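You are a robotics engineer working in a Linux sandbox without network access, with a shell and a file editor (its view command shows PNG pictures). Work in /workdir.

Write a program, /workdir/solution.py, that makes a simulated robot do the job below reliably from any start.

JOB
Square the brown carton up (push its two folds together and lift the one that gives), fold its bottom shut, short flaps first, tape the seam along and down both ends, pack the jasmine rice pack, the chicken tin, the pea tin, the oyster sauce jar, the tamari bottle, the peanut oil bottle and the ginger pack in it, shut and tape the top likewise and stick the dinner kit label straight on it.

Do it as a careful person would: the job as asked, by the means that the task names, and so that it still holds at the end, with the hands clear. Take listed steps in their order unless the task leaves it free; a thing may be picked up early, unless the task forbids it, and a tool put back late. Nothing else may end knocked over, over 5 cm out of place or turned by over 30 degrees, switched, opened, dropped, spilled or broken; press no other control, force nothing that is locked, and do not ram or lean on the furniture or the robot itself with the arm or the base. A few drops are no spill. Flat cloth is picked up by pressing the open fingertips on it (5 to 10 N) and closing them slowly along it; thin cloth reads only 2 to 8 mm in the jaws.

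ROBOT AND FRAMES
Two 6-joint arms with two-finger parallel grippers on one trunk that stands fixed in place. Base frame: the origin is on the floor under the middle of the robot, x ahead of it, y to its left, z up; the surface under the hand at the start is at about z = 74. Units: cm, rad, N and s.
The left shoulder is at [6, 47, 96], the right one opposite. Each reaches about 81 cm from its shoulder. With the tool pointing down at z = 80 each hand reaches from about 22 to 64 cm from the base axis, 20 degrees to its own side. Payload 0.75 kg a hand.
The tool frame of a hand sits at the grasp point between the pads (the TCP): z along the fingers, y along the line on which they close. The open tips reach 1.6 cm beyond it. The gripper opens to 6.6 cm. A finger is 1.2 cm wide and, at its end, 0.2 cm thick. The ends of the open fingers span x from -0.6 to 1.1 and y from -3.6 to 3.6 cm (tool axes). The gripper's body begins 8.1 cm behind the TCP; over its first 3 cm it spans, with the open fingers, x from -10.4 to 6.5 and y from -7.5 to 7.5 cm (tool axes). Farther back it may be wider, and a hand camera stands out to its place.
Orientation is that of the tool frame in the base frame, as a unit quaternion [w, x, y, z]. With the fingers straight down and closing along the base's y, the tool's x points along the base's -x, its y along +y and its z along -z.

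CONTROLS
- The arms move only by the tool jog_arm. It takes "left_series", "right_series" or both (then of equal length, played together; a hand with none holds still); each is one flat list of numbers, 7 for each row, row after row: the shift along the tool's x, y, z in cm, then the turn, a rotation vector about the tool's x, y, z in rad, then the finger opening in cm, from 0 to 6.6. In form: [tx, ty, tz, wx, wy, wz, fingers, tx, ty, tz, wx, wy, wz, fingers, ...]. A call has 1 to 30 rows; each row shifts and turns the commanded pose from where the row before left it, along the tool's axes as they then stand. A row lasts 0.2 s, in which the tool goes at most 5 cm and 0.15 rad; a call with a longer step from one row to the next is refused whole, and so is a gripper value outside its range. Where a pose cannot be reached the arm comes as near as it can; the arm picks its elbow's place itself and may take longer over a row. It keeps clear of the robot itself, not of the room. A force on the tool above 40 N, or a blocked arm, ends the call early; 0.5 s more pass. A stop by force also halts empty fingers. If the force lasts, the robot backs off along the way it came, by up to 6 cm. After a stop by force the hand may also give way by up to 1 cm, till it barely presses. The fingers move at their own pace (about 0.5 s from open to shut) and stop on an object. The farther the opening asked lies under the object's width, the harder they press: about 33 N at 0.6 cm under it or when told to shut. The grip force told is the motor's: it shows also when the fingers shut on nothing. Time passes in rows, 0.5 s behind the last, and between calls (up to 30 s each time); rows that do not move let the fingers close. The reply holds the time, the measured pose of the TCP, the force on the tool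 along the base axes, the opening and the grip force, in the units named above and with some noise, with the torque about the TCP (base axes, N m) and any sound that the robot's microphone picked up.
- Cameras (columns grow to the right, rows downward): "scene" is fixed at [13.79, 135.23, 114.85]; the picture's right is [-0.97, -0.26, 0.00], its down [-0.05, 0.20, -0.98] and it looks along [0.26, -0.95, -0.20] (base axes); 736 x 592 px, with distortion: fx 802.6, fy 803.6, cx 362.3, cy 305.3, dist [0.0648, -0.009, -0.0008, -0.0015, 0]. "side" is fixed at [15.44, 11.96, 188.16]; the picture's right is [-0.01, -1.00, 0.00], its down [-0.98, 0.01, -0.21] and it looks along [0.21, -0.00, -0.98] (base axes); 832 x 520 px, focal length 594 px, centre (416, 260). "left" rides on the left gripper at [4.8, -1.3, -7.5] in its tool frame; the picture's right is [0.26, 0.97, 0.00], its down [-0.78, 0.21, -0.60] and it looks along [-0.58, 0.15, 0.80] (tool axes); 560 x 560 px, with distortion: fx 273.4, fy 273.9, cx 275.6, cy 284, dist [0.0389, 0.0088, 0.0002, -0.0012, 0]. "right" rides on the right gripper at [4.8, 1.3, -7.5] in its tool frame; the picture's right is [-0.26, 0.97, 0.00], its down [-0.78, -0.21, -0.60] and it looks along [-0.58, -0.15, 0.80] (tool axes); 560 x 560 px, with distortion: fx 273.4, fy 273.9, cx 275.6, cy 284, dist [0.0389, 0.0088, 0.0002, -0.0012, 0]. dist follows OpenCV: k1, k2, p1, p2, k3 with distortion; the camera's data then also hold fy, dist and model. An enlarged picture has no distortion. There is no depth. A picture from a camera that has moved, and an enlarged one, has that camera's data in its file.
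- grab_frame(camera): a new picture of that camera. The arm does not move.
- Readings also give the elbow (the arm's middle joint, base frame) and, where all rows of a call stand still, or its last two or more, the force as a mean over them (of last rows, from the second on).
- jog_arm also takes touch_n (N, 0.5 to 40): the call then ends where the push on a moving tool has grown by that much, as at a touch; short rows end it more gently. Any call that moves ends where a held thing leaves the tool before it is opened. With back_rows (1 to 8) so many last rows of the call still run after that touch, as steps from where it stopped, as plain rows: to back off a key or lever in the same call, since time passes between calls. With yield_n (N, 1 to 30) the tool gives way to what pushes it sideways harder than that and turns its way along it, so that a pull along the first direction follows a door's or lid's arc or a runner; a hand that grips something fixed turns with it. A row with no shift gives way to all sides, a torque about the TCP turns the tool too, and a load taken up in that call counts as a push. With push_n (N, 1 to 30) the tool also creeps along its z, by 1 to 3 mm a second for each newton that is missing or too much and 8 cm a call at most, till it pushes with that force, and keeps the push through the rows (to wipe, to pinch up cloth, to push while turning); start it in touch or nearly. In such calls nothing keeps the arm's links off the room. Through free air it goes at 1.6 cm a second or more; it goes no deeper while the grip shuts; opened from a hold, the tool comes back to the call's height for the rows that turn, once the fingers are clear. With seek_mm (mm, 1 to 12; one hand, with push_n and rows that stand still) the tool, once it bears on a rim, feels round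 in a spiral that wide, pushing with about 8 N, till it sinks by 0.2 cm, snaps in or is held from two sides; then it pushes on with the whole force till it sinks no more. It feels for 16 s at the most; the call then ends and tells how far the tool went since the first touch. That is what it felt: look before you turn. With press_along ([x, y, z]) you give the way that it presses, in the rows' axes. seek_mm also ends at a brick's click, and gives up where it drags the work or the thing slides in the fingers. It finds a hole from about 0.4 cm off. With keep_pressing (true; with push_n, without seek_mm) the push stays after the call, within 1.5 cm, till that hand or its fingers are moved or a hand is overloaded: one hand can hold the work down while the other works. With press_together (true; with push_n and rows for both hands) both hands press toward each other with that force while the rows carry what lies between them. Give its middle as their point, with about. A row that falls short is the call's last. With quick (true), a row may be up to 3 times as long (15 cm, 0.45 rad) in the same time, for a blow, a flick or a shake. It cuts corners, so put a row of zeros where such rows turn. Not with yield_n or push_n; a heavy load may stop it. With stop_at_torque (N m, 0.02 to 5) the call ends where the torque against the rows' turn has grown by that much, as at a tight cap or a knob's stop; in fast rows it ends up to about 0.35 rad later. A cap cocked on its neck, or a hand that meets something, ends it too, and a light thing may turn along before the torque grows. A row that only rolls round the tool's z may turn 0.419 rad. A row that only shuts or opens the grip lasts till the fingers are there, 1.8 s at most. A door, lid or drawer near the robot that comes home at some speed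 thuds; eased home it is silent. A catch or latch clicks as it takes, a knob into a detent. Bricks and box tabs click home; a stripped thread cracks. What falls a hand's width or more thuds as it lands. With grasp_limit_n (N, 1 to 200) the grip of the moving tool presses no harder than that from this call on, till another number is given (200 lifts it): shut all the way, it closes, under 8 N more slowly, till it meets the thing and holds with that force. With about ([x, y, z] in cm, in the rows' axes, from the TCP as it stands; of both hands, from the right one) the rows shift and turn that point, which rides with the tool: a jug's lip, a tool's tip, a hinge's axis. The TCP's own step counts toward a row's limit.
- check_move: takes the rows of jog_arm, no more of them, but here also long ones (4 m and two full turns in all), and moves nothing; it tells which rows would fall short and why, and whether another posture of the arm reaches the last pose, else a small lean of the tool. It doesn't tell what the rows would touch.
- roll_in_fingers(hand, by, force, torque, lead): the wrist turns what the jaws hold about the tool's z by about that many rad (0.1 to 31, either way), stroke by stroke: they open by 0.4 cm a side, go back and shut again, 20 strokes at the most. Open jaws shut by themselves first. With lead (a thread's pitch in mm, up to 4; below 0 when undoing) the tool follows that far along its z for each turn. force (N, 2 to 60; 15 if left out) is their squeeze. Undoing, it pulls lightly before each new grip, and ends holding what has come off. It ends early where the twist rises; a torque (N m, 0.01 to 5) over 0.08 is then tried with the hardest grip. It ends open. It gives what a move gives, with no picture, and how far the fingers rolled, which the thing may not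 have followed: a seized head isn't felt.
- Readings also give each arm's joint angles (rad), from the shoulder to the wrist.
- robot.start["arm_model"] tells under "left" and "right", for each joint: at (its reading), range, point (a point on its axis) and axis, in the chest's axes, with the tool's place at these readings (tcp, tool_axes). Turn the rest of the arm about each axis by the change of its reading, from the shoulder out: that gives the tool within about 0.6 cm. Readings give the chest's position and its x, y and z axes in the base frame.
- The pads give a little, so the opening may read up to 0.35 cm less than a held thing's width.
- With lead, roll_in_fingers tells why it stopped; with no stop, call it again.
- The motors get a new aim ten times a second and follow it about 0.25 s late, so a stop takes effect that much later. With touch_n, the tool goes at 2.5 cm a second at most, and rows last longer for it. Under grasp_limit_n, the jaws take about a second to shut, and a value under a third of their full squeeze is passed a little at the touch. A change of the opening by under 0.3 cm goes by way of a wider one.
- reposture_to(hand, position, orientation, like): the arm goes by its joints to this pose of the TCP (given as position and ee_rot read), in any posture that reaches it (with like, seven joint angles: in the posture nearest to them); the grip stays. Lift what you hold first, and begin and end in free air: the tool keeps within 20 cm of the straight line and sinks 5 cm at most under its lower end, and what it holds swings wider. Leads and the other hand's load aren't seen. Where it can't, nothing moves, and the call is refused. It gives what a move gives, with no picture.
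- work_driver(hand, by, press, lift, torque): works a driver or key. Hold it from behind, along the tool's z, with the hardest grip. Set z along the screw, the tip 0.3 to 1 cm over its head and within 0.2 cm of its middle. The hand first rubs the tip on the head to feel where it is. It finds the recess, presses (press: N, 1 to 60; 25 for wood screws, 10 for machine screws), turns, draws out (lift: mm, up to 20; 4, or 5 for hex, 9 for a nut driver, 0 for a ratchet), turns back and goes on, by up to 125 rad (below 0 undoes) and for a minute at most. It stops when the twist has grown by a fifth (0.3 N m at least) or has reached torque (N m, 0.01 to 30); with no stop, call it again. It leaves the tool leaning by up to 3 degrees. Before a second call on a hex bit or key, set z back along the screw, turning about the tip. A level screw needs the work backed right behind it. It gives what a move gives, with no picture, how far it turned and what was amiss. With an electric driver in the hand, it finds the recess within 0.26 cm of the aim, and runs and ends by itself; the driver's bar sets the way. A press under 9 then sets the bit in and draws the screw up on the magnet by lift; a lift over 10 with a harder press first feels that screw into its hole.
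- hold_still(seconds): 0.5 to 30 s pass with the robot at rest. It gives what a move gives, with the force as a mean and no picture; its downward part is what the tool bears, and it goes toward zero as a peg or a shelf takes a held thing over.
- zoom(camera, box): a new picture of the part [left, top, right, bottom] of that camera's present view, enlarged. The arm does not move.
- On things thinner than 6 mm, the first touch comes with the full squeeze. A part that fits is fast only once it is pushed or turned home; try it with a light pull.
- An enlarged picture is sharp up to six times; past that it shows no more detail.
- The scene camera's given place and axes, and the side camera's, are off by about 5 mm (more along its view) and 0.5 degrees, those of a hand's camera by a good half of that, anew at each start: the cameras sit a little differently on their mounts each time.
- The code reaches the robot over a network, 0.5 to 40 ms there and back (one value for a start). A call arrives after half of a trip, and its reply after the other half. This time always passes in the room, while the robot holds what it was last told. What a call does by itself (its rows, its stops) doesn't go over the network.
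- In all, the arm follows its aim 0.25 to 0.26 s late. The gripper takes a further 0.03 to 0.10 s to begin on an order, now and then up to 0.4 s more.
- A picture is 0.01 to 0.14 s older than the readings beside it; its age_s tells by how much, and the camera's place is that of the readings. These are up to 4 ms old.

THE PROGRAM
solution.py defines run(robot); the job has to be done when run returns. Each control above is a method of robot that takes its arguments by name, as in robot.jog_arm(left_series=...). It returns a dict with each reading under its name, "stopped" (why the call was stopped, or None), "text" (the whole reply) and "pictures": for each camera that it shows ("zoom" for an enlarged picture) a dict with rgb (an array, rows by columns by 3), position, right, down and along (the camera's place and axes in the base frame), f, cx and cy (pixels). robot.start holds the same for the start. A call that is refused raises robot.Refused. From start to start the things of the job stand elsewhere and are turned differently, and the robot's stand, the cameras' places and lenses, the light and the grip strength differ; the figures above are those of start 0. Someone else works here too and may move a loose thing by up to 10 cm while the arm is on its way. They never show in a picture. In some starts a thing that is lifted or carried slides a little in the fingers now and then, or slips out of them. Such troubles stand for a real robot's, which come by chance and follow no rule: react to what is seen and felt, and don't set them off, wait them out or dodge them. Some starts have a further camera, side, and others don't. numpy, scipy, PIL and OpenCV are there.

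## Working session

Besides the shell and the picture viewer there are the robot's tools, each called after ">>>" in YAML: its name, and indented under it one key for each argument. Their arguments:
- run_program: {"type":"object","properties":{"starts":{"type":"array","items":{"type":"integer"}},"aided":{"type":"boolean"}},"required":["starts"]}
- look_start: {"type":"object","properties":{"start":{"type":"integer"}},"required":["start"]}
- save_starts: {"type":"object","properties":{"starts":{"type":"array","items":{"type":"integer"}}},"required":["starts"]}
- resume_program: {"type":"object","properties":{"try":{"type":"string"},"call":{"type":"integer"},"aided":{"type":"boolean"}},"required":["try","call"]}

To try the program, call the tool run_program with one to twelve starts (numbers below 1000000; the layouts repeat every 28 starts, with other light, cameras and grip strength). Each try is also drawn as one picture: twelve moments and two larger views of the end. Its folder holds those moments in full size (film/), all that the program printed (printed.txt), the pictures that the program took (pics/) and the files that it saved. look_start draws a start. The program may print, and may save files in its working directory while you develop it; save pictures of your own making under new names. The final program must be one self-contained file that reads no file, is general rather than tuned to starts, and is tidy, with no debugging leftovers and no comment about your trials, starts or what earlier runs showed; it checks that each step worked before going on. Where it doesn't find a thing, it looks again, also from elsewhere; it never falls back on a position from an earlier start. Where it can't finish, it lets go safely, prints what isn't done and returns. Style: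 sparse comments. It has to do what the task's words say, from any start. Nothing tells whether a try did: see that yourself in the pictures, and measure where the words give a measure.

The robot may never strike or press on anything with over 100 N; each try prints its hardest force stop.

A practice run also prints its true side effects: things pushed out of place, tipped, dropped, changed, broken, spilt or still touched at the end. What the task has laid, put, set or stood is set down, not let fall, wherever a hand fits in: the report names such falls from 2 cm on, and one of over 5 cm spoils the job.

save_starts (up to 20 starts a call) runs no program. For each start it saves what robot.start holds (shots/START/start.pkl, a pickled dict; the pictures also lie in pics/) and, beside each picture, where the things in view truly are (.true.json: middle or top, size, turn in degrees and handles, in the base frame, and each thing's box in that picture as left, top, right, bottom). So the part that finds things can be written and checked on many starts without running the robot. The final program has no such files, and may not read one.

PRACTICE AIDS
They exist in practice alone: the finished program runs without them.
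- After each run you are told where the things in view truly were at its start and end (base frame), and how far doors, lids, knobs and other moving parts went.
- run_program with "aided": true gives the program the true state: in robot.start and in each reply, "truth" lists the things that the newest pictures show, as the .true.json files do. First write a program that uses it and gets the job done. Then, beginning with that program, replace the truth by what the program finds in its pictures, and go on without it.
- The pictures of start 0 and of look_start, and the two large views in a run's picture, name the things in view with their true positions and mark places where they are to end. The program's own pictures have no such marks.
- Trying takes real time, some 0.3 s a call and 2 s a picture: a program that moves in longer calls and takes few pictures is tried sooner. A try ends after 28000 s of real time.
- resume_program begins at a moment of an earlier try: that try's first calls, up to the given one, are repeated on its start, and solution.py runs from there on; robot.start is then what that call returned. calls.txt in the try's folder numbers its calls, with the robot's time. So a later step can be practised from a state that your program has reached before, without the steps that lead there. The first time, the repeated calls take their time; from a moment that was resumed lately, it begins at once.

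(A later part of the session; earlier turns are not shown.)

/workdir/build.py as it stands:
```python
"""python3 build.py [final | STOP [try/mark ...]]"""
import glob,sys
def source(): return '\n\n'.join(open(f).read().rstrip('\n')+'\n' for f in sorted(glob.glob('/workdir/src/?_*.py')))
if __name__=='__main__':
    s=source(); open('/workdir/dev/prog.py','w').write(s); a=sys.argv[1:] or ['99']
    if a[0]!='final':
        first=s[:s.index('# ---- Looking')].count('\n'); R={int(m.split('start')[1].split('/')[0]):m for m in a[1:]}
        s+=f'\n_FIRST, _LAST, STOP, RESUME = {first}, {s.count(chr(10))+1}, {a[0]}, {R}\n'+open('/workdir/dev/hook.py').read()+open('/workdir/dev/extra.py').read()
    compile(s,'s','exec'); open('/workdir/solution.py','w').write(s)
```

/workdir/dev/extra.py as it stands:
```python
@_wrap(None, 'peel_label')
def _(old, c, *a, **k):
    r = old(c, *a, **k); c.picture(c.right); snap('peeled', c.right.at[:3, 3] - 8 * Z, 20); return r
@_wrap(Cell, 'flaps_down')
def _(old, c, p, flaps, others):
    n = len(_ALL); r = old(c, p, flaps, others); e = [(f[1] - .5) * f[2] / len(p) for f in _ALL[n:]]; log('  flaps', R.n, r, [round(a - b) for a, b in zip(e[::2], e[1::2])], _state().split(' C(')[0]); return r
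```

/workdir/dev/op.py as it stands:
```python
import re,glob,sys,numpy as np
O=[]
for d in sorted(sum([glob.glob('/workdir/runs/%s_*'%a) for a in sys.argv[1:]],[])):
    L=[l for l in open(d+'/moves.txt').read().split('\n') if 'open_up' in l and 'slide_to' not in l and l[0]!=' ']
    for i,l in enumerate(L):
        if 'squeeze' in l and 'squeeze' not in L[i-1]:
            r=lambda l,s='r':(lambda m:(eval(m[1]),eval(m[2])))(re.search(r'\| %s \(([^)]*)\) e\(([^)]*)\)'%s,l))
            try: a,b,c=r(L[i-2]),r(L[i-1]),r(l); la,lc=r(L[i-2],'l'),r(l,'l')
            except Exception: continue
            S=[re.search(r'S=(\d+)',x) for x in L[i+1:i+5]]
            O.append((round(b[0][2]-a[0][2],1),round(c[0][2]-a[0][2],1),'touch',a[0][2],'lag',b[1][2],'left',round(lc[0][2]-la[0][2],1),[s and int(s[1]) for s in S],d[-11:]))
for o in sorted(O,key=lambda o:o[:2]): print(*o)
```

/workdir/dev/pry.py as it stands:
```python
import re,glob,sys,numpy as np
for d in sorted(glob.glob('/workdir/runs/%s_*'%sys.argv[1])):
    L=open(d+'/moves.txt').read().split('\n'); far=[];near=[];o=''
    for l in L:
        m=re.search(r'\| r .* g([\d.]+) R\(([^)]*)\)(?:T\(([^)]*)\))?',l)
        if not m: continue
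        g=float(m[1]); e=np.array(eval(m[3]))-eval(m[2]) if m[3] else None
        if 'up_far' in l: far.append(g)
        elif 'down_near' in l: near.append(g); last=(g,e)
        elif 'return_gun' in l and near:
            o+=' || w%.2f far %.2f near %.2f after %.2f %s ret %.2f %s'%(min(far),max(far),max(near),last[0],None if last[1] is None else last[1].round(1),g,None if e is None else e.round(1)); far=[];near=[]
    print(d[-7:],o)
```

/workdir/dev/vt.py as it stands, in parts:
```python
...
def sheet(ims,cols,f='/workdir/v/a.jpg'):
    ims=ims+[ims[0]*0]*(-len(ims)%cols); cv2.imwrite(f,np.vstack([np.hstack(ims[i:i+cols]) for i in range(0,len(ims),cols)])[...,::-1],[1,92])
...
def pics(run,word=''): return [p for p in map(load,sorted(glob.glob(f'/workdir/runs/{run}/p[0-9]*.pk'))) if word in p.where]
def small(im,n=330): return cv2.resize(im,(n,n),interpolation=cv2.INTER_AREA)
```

```bash
cd /workdir; grep -E "FAIL|RETRY|!!|  tape |DONE|thud" runs/081_*/log.txt | cut -c10-260; python3 dev/pry.py 081; python3 dev/op.py 081
```

```text
start43/log.txt:  tape 314 [1.0, 0.89, 1.0]
start43/log.txt:  tape 597 [1.0, 1.0, 1.0]
start43/log.txt:DONE
start47/log.txt:   !! 113 stopped in row 3 (left hand): the held thing left the tool; the commanded pose is now the measured one
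start47/log.txt:  RETRY 116 something slipped out of the fingers [('<lambda>', 1977), ('make_room', 1385), ('make_handy', 1274), ('set_aside', 1264), ('place', 1220)]
start47/log.txt:  tape 351 [1.0, 1.0, 1.0]
start47/log.txt:  tape 634 [1.0, 1.0, 1.0]
start47/log.txt:DONE
start55/log.txt:  tape 331 [1.0, 0.88, 1.0]
start55/log.txt:   !! 445 stopped in row 3 (left hand): the held thing left the tool; the commanded pose is now the measured one
start55/log.txt:  RETRY 448 something slipped out of the fingers [('<lambda>', 1987), ('pack', 1296), ('pick', 1205)]
start55/log.txt:  tape 655 [1.0, 0.78, 1.0]
start55/log.txt:DONE
start58/log.txt:  tape 314 [1.0, 0.89, 1.0]
start58/log.txt:  tape 598 [1.0, 0.89, 1.0]
start58/log.txt:DONE
start59/log.txt:  tape 354 [1.0, 0.89, 1.0]
start59/log.txt:  tape 645 [1.0, 0.89, 1.0]
start59/log.txt:DONE
start60/log.txt:  tape 283 [1.0, 0.89, 1.0]
start60/log.txt:  tape 566 [1.0, 1.0, 1.0]
start60/log.txt:DONE
start62/log.txt:  tape 310 [1.0, 0.78, 1.0]
start62/log.txt:  tape 616 [1.0, 0.78, 1.0]
start62/log.txt:DONE
start63/log.txt:  tape 324 [1.0, 0.78, 0.78]
start63/log.txt:  tape 619 [1.0, 1.0, 1.0]
start63/log.txt:DONE
start64/log.txt:  tape 298 [1.0, 1.0, 0.67]
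start64/log.txt:  tape 582 [1.0, 0.67, 1.0]
start64/log.txt:DONE
start65/log.txt:  tape 312 [1.0, 1.0, 0.67]
start65/log.txt:   !! 583 stopped in row 17 (right hand): the held thing left the tool; the commanded pose is now the measured one
start65/log.txt:  tape 621 [1.0, 1.0, 1.0]
start65/log.txt:DONE
start72/log.txt:  tape 347 [1.0, 1.0, 1.0]
start72/log.txt:  tape 661 [1.0, 1.0, 1.0]
start72/log.txt:DONE
start81/log.txt:   !! 167 stopped in row 2 (right hand): the force on the tool passed its limit at 40 N (the readings are from after the stop); the commanded pose is now the measured one
start81/log.txt:   !! 257 stopped in row 17 (right hand): the held thing left the tool; the commanded pose is now the measured one
start81/log.txt:  tape 336 [1.0, 1.0, 1.0]
start81/log.txt:  tape 620 [1.0, 0.89, 1.0]
start81/log.txt:DONE
start43  || w2.18 far 2.24 near 2.37 after 2.28 [-1.7 -0.6  0.3] ret 2.19 [-0.1  0.  -0.8] || w2.18 far 2.26 near 2.31 after 2.31 [-2.1  0.3  0.2] ret 2.20 [-0.9 -0.8 -0.8]
start47  || w2.19 far 2.41 near 2.59 after 2.20 [-0.1  0.2  0. ] ret 2.20 [-0.3  0.4  0.2] || w2.17 far 2.43 near 2.71 after 2.31 [-1.2  0.9 -0.4] ret 2.21 [ 0.3  0.9 -0.1]
start55  || w2.18 far 2.44 near 2.59 after 2.19 [-0.7 -0.3 -0.2] ret 2.19 [-0.2  0.1 -0.5] || w2.16 far 2.67 near 2.62 after 2.32 [-2.3  0.8 -0.9] ret 2.16 [-0.1 -0.2 -1.2]
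start58  || w2.18 far 2.19 near 2.24 after 2.18 [-0.6 -0.2 -0.4] ret 2.18 [ 0.5  0.7 -0.3] || w2.17 far 2.31 near 2.36 after 2.25 [-1.6  0.2  0. ] ret 2.18 [ 0.1  0.2 -0.3]
start59  || w2.15 far 2.27 near 2.20 after 2.15 None ret 2.15 None || w2.19 far 2.36 near 2.44 after 2.22 None ret 2.20 None
start60  || w2.20 far 2.25 near 2.27 after 2.26 [-1.1  0.1  0.4] ret 2.19 [-0.8  0.1 -0.2] || w2.18 far 2.45 near 2.42 after 2.26 [-1.4  0.5 -0.4] ret 2.20 [-0.5  0.  -0.9]
start62  || w2.20 far 2.22 near 2.34 after 2.21 [-0.9  0.2  0.1] ret 2.15 [ 0.2  0.4 -0.2] || w2.18 far 2.53 near 2.21 after 2.20 [-1.3  0.3 -0.1] ret 2.17 [-0.7  0.4 -0.7]
start63  || w2.18 far 2.48 near 2.62 after 2.20 [-0.8  1.  -0.1] ret 2.18 [ 0.8  1.  -1. ] || w2.18 far 2.62 near 2.54 after 2.21 [-1.1  1.4  0. ] ret 2.21 [-0.7  0.2 -0.4]
start64  || w2.20 far 2.46 near 2.77 after 2.26 [-1.   0.3  0. ] ret 2.17 [-0.1  0.9  0.1] || w2.19 far 2.61 near 2.86 after 2.27 [-1.4  1.2 -0.3] ret 2.20 [-1.1 -0.4 -0.2]
start65  || w2.19 far 2.61 near 2.64 after 2.33 [-2.2 -0.1 -0.1] ret 2.21 [ 0.3  0.9 -0.5] || w2.20 far 2.64 near 2.77 after 2.38 [-2.8  1.2 -0.5] ret 2.20 [ 0.1 -0.6 -0.9]
start72  || w2.19 far 2.52 near 2.81 after 2.30 [-2.2  1.  -0.8] ret 2.22 [-0.2  0.6 -1.3] || w2.19 far 2.62 near 2.65 after 2.30 [-2.7  1.3 -0.7] ret 2.17 [-0.9  0.2 -1.1]
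start81  || w2.17 far 2.21 near 2.53 after 2.29 [-1.2 -0.6  0.3] ret 2.17 [ 0.2  0.2 -0.5] || w2.18 far 2.34 near 2.42 after 2.26 [-1.9  0.5  0.1] ret 2.24 [-1.4 -0.3 -0.5]
```

View /workdir/runs/081_start64/film.png

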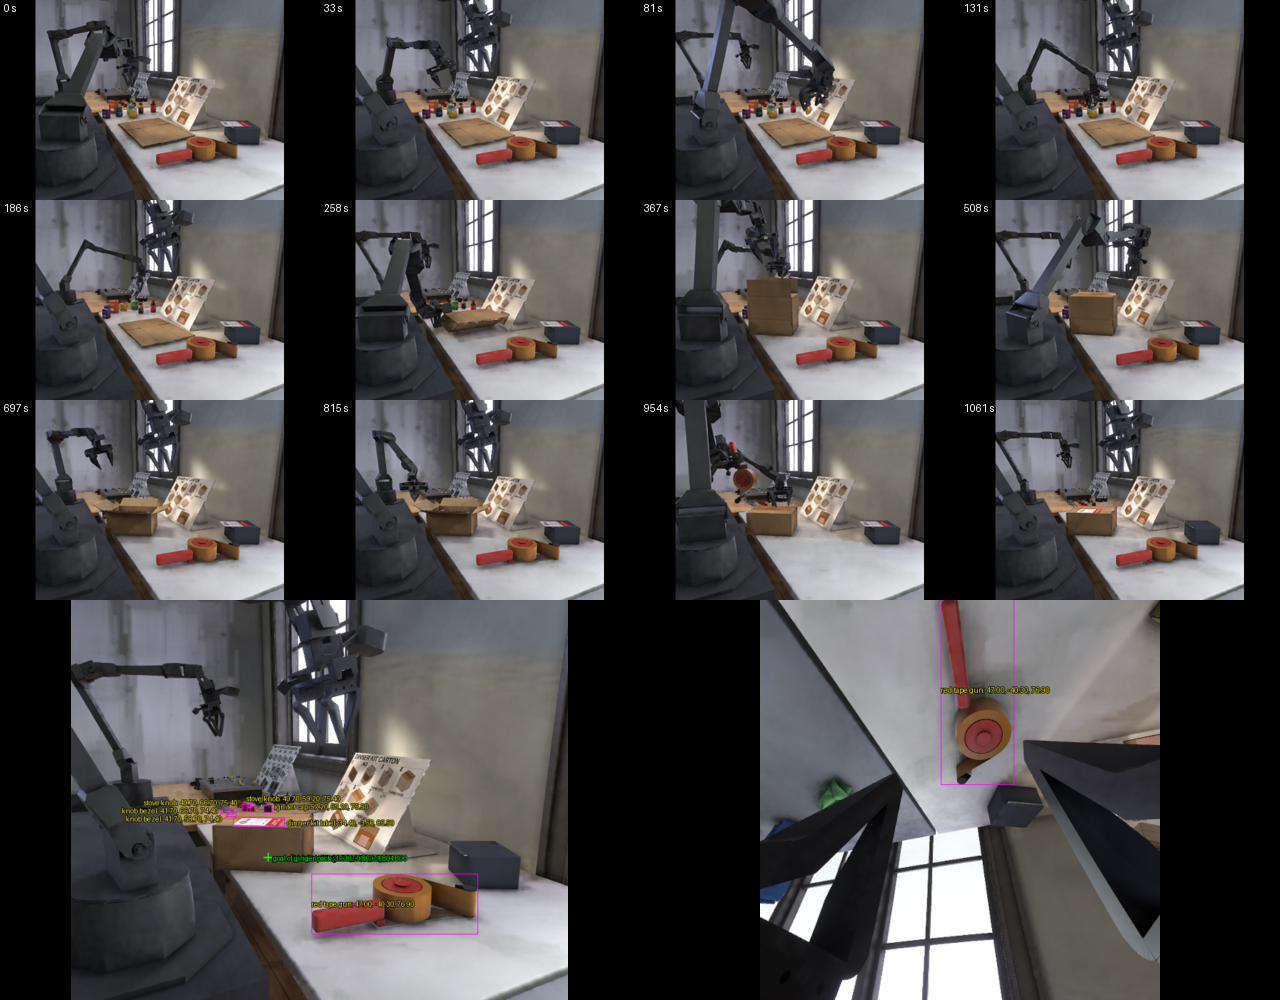

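```bash
cd /workdir && ls runs/081_start64/film; ls v | head -50; ls runs/003_start2 runs/004_start38 runs/003_start2/pics | head -60; cd dev; python3 - <<'E'
from vt import *
ims=[]
for s in (64,62):
    P=[p for p in pics(f'081_start{s}') if ('tape_shares' in p.where and 'measure' not in p.where) or p.where.startswith('label') and 'peel' not in p.where]
    ims+=[small(p.rgb,350) for p in P]+[small(P[0].rgb,350)*0]
sheet(ims,4)
E
```

```text
00_0s.png
01_33s.png
02_81s.png
03_131s.png
04_186s.png
05_258s.png
06_367s.png
07_508s.png
08_697s.png
09_815s.png
10_954s.png
11_1061s.png
a.jpg
a.png
b.jpg
runs/003_start2:
calls.txt
film
film.png
pics
printed.txt
solution.py

runs/003_start2/pics:
000_left.json
000_left.png
000_right.json
000_right.png
000_scene.json
000_scene.png
000_side.json
000_side.png
001_zoom.json
001_zoom.png
002_zoom.json
002_zoom.png
003_zoom.json
003_zoom.png
004_zoom.json
004_zoom.png
005_zoom.json
005_zoom.png
006_zoom.json
006_zoom.png
007_zoom.json
007_zoom.png
008_zoom.json
008_zoom.png
009_zoom.json
009_zoom.png

runs/004_start38:
calls.txt
film
film.png
pics
printed.txt
solution.py
```

View /workdir/v/a.jpg

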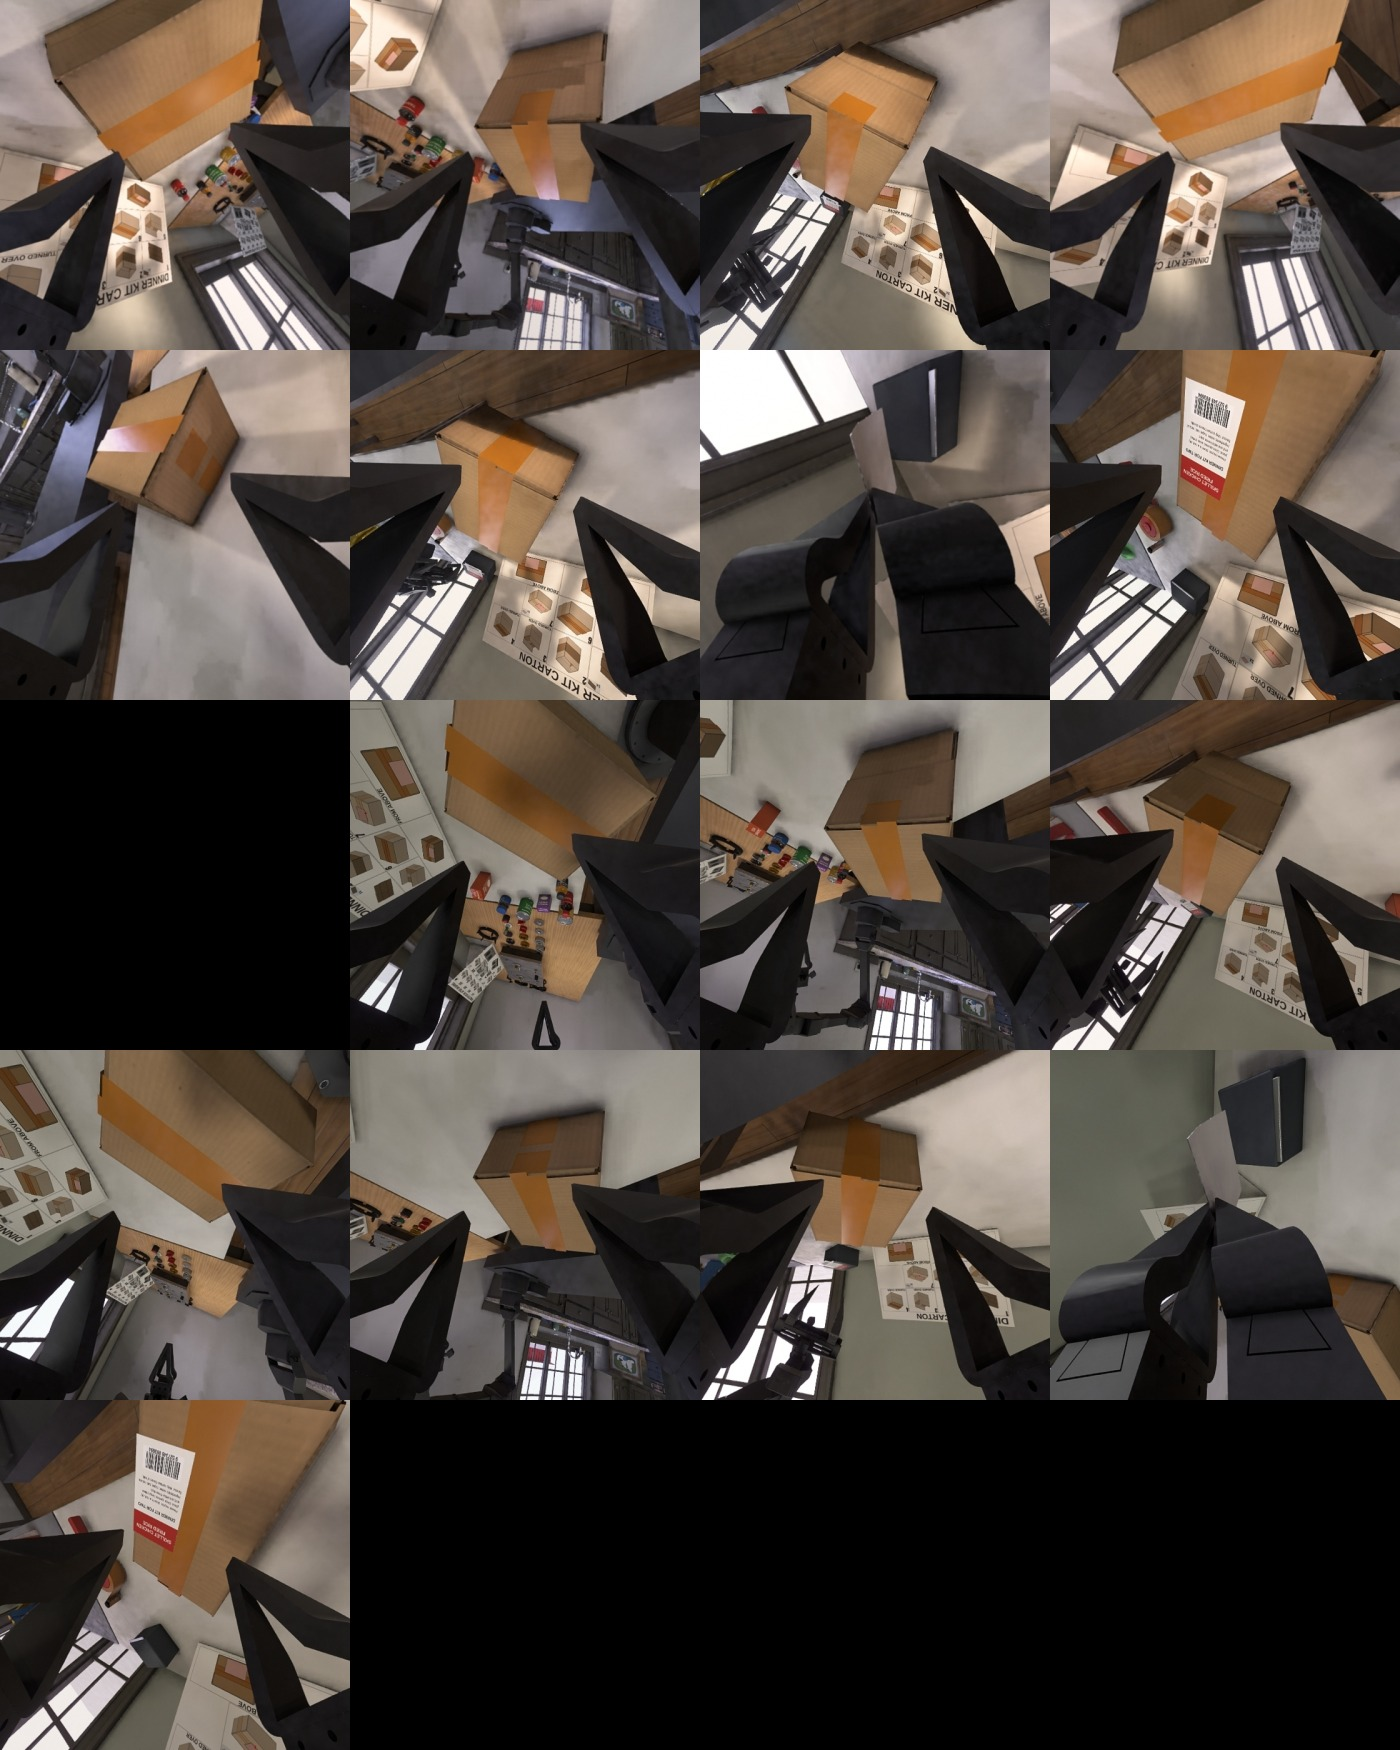

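```bash
cd /workdir && cp -r src src_081 2>/dev/null; wc -l src/*.py && cat build.py
```

```text
  183 src/a_kin.py
  222 src/b_shapes.py
  291 src/c_motion.py
  242 src/d_vision.py
  199 src/e_cell.py
  149 src/f_groceries.py
  376 src/g_carton.py
  294 src/h_tape.py
   71 src/i_run.py
 2027 total
"""python3 build.py [final | STOP [try/mark ...]]"""
import glob,sys
def source(): return '\n\n'.join(open(f).read().rstrip('\n')+'\n' for f in sorted(glob.glob('/workdir/src/?_*.py')))
if __name__=='__main__':
    s=source(); open('/workdir/dev/prog.py','w').write(s); a=sys.argv[1:] or ['99']
    if a[0]!='final':
        first=s[:s.index('# ---- Looking')].count('\n'); R={int(m.split('start')[1].split('/')[0]):m for m in a[1:]}
        s+=f'\n_FIRST, _LAST, STOP, RESUME = {first}, {s.count(chr(10))+1}, {a[0]}, {R}\n'+open('/workdir/dev/hook.py').read()+open('/workdir/dev/extra.py').read()
    compile(s,'s','exec'); open('/workdir/solution.py','w').write(s)
```

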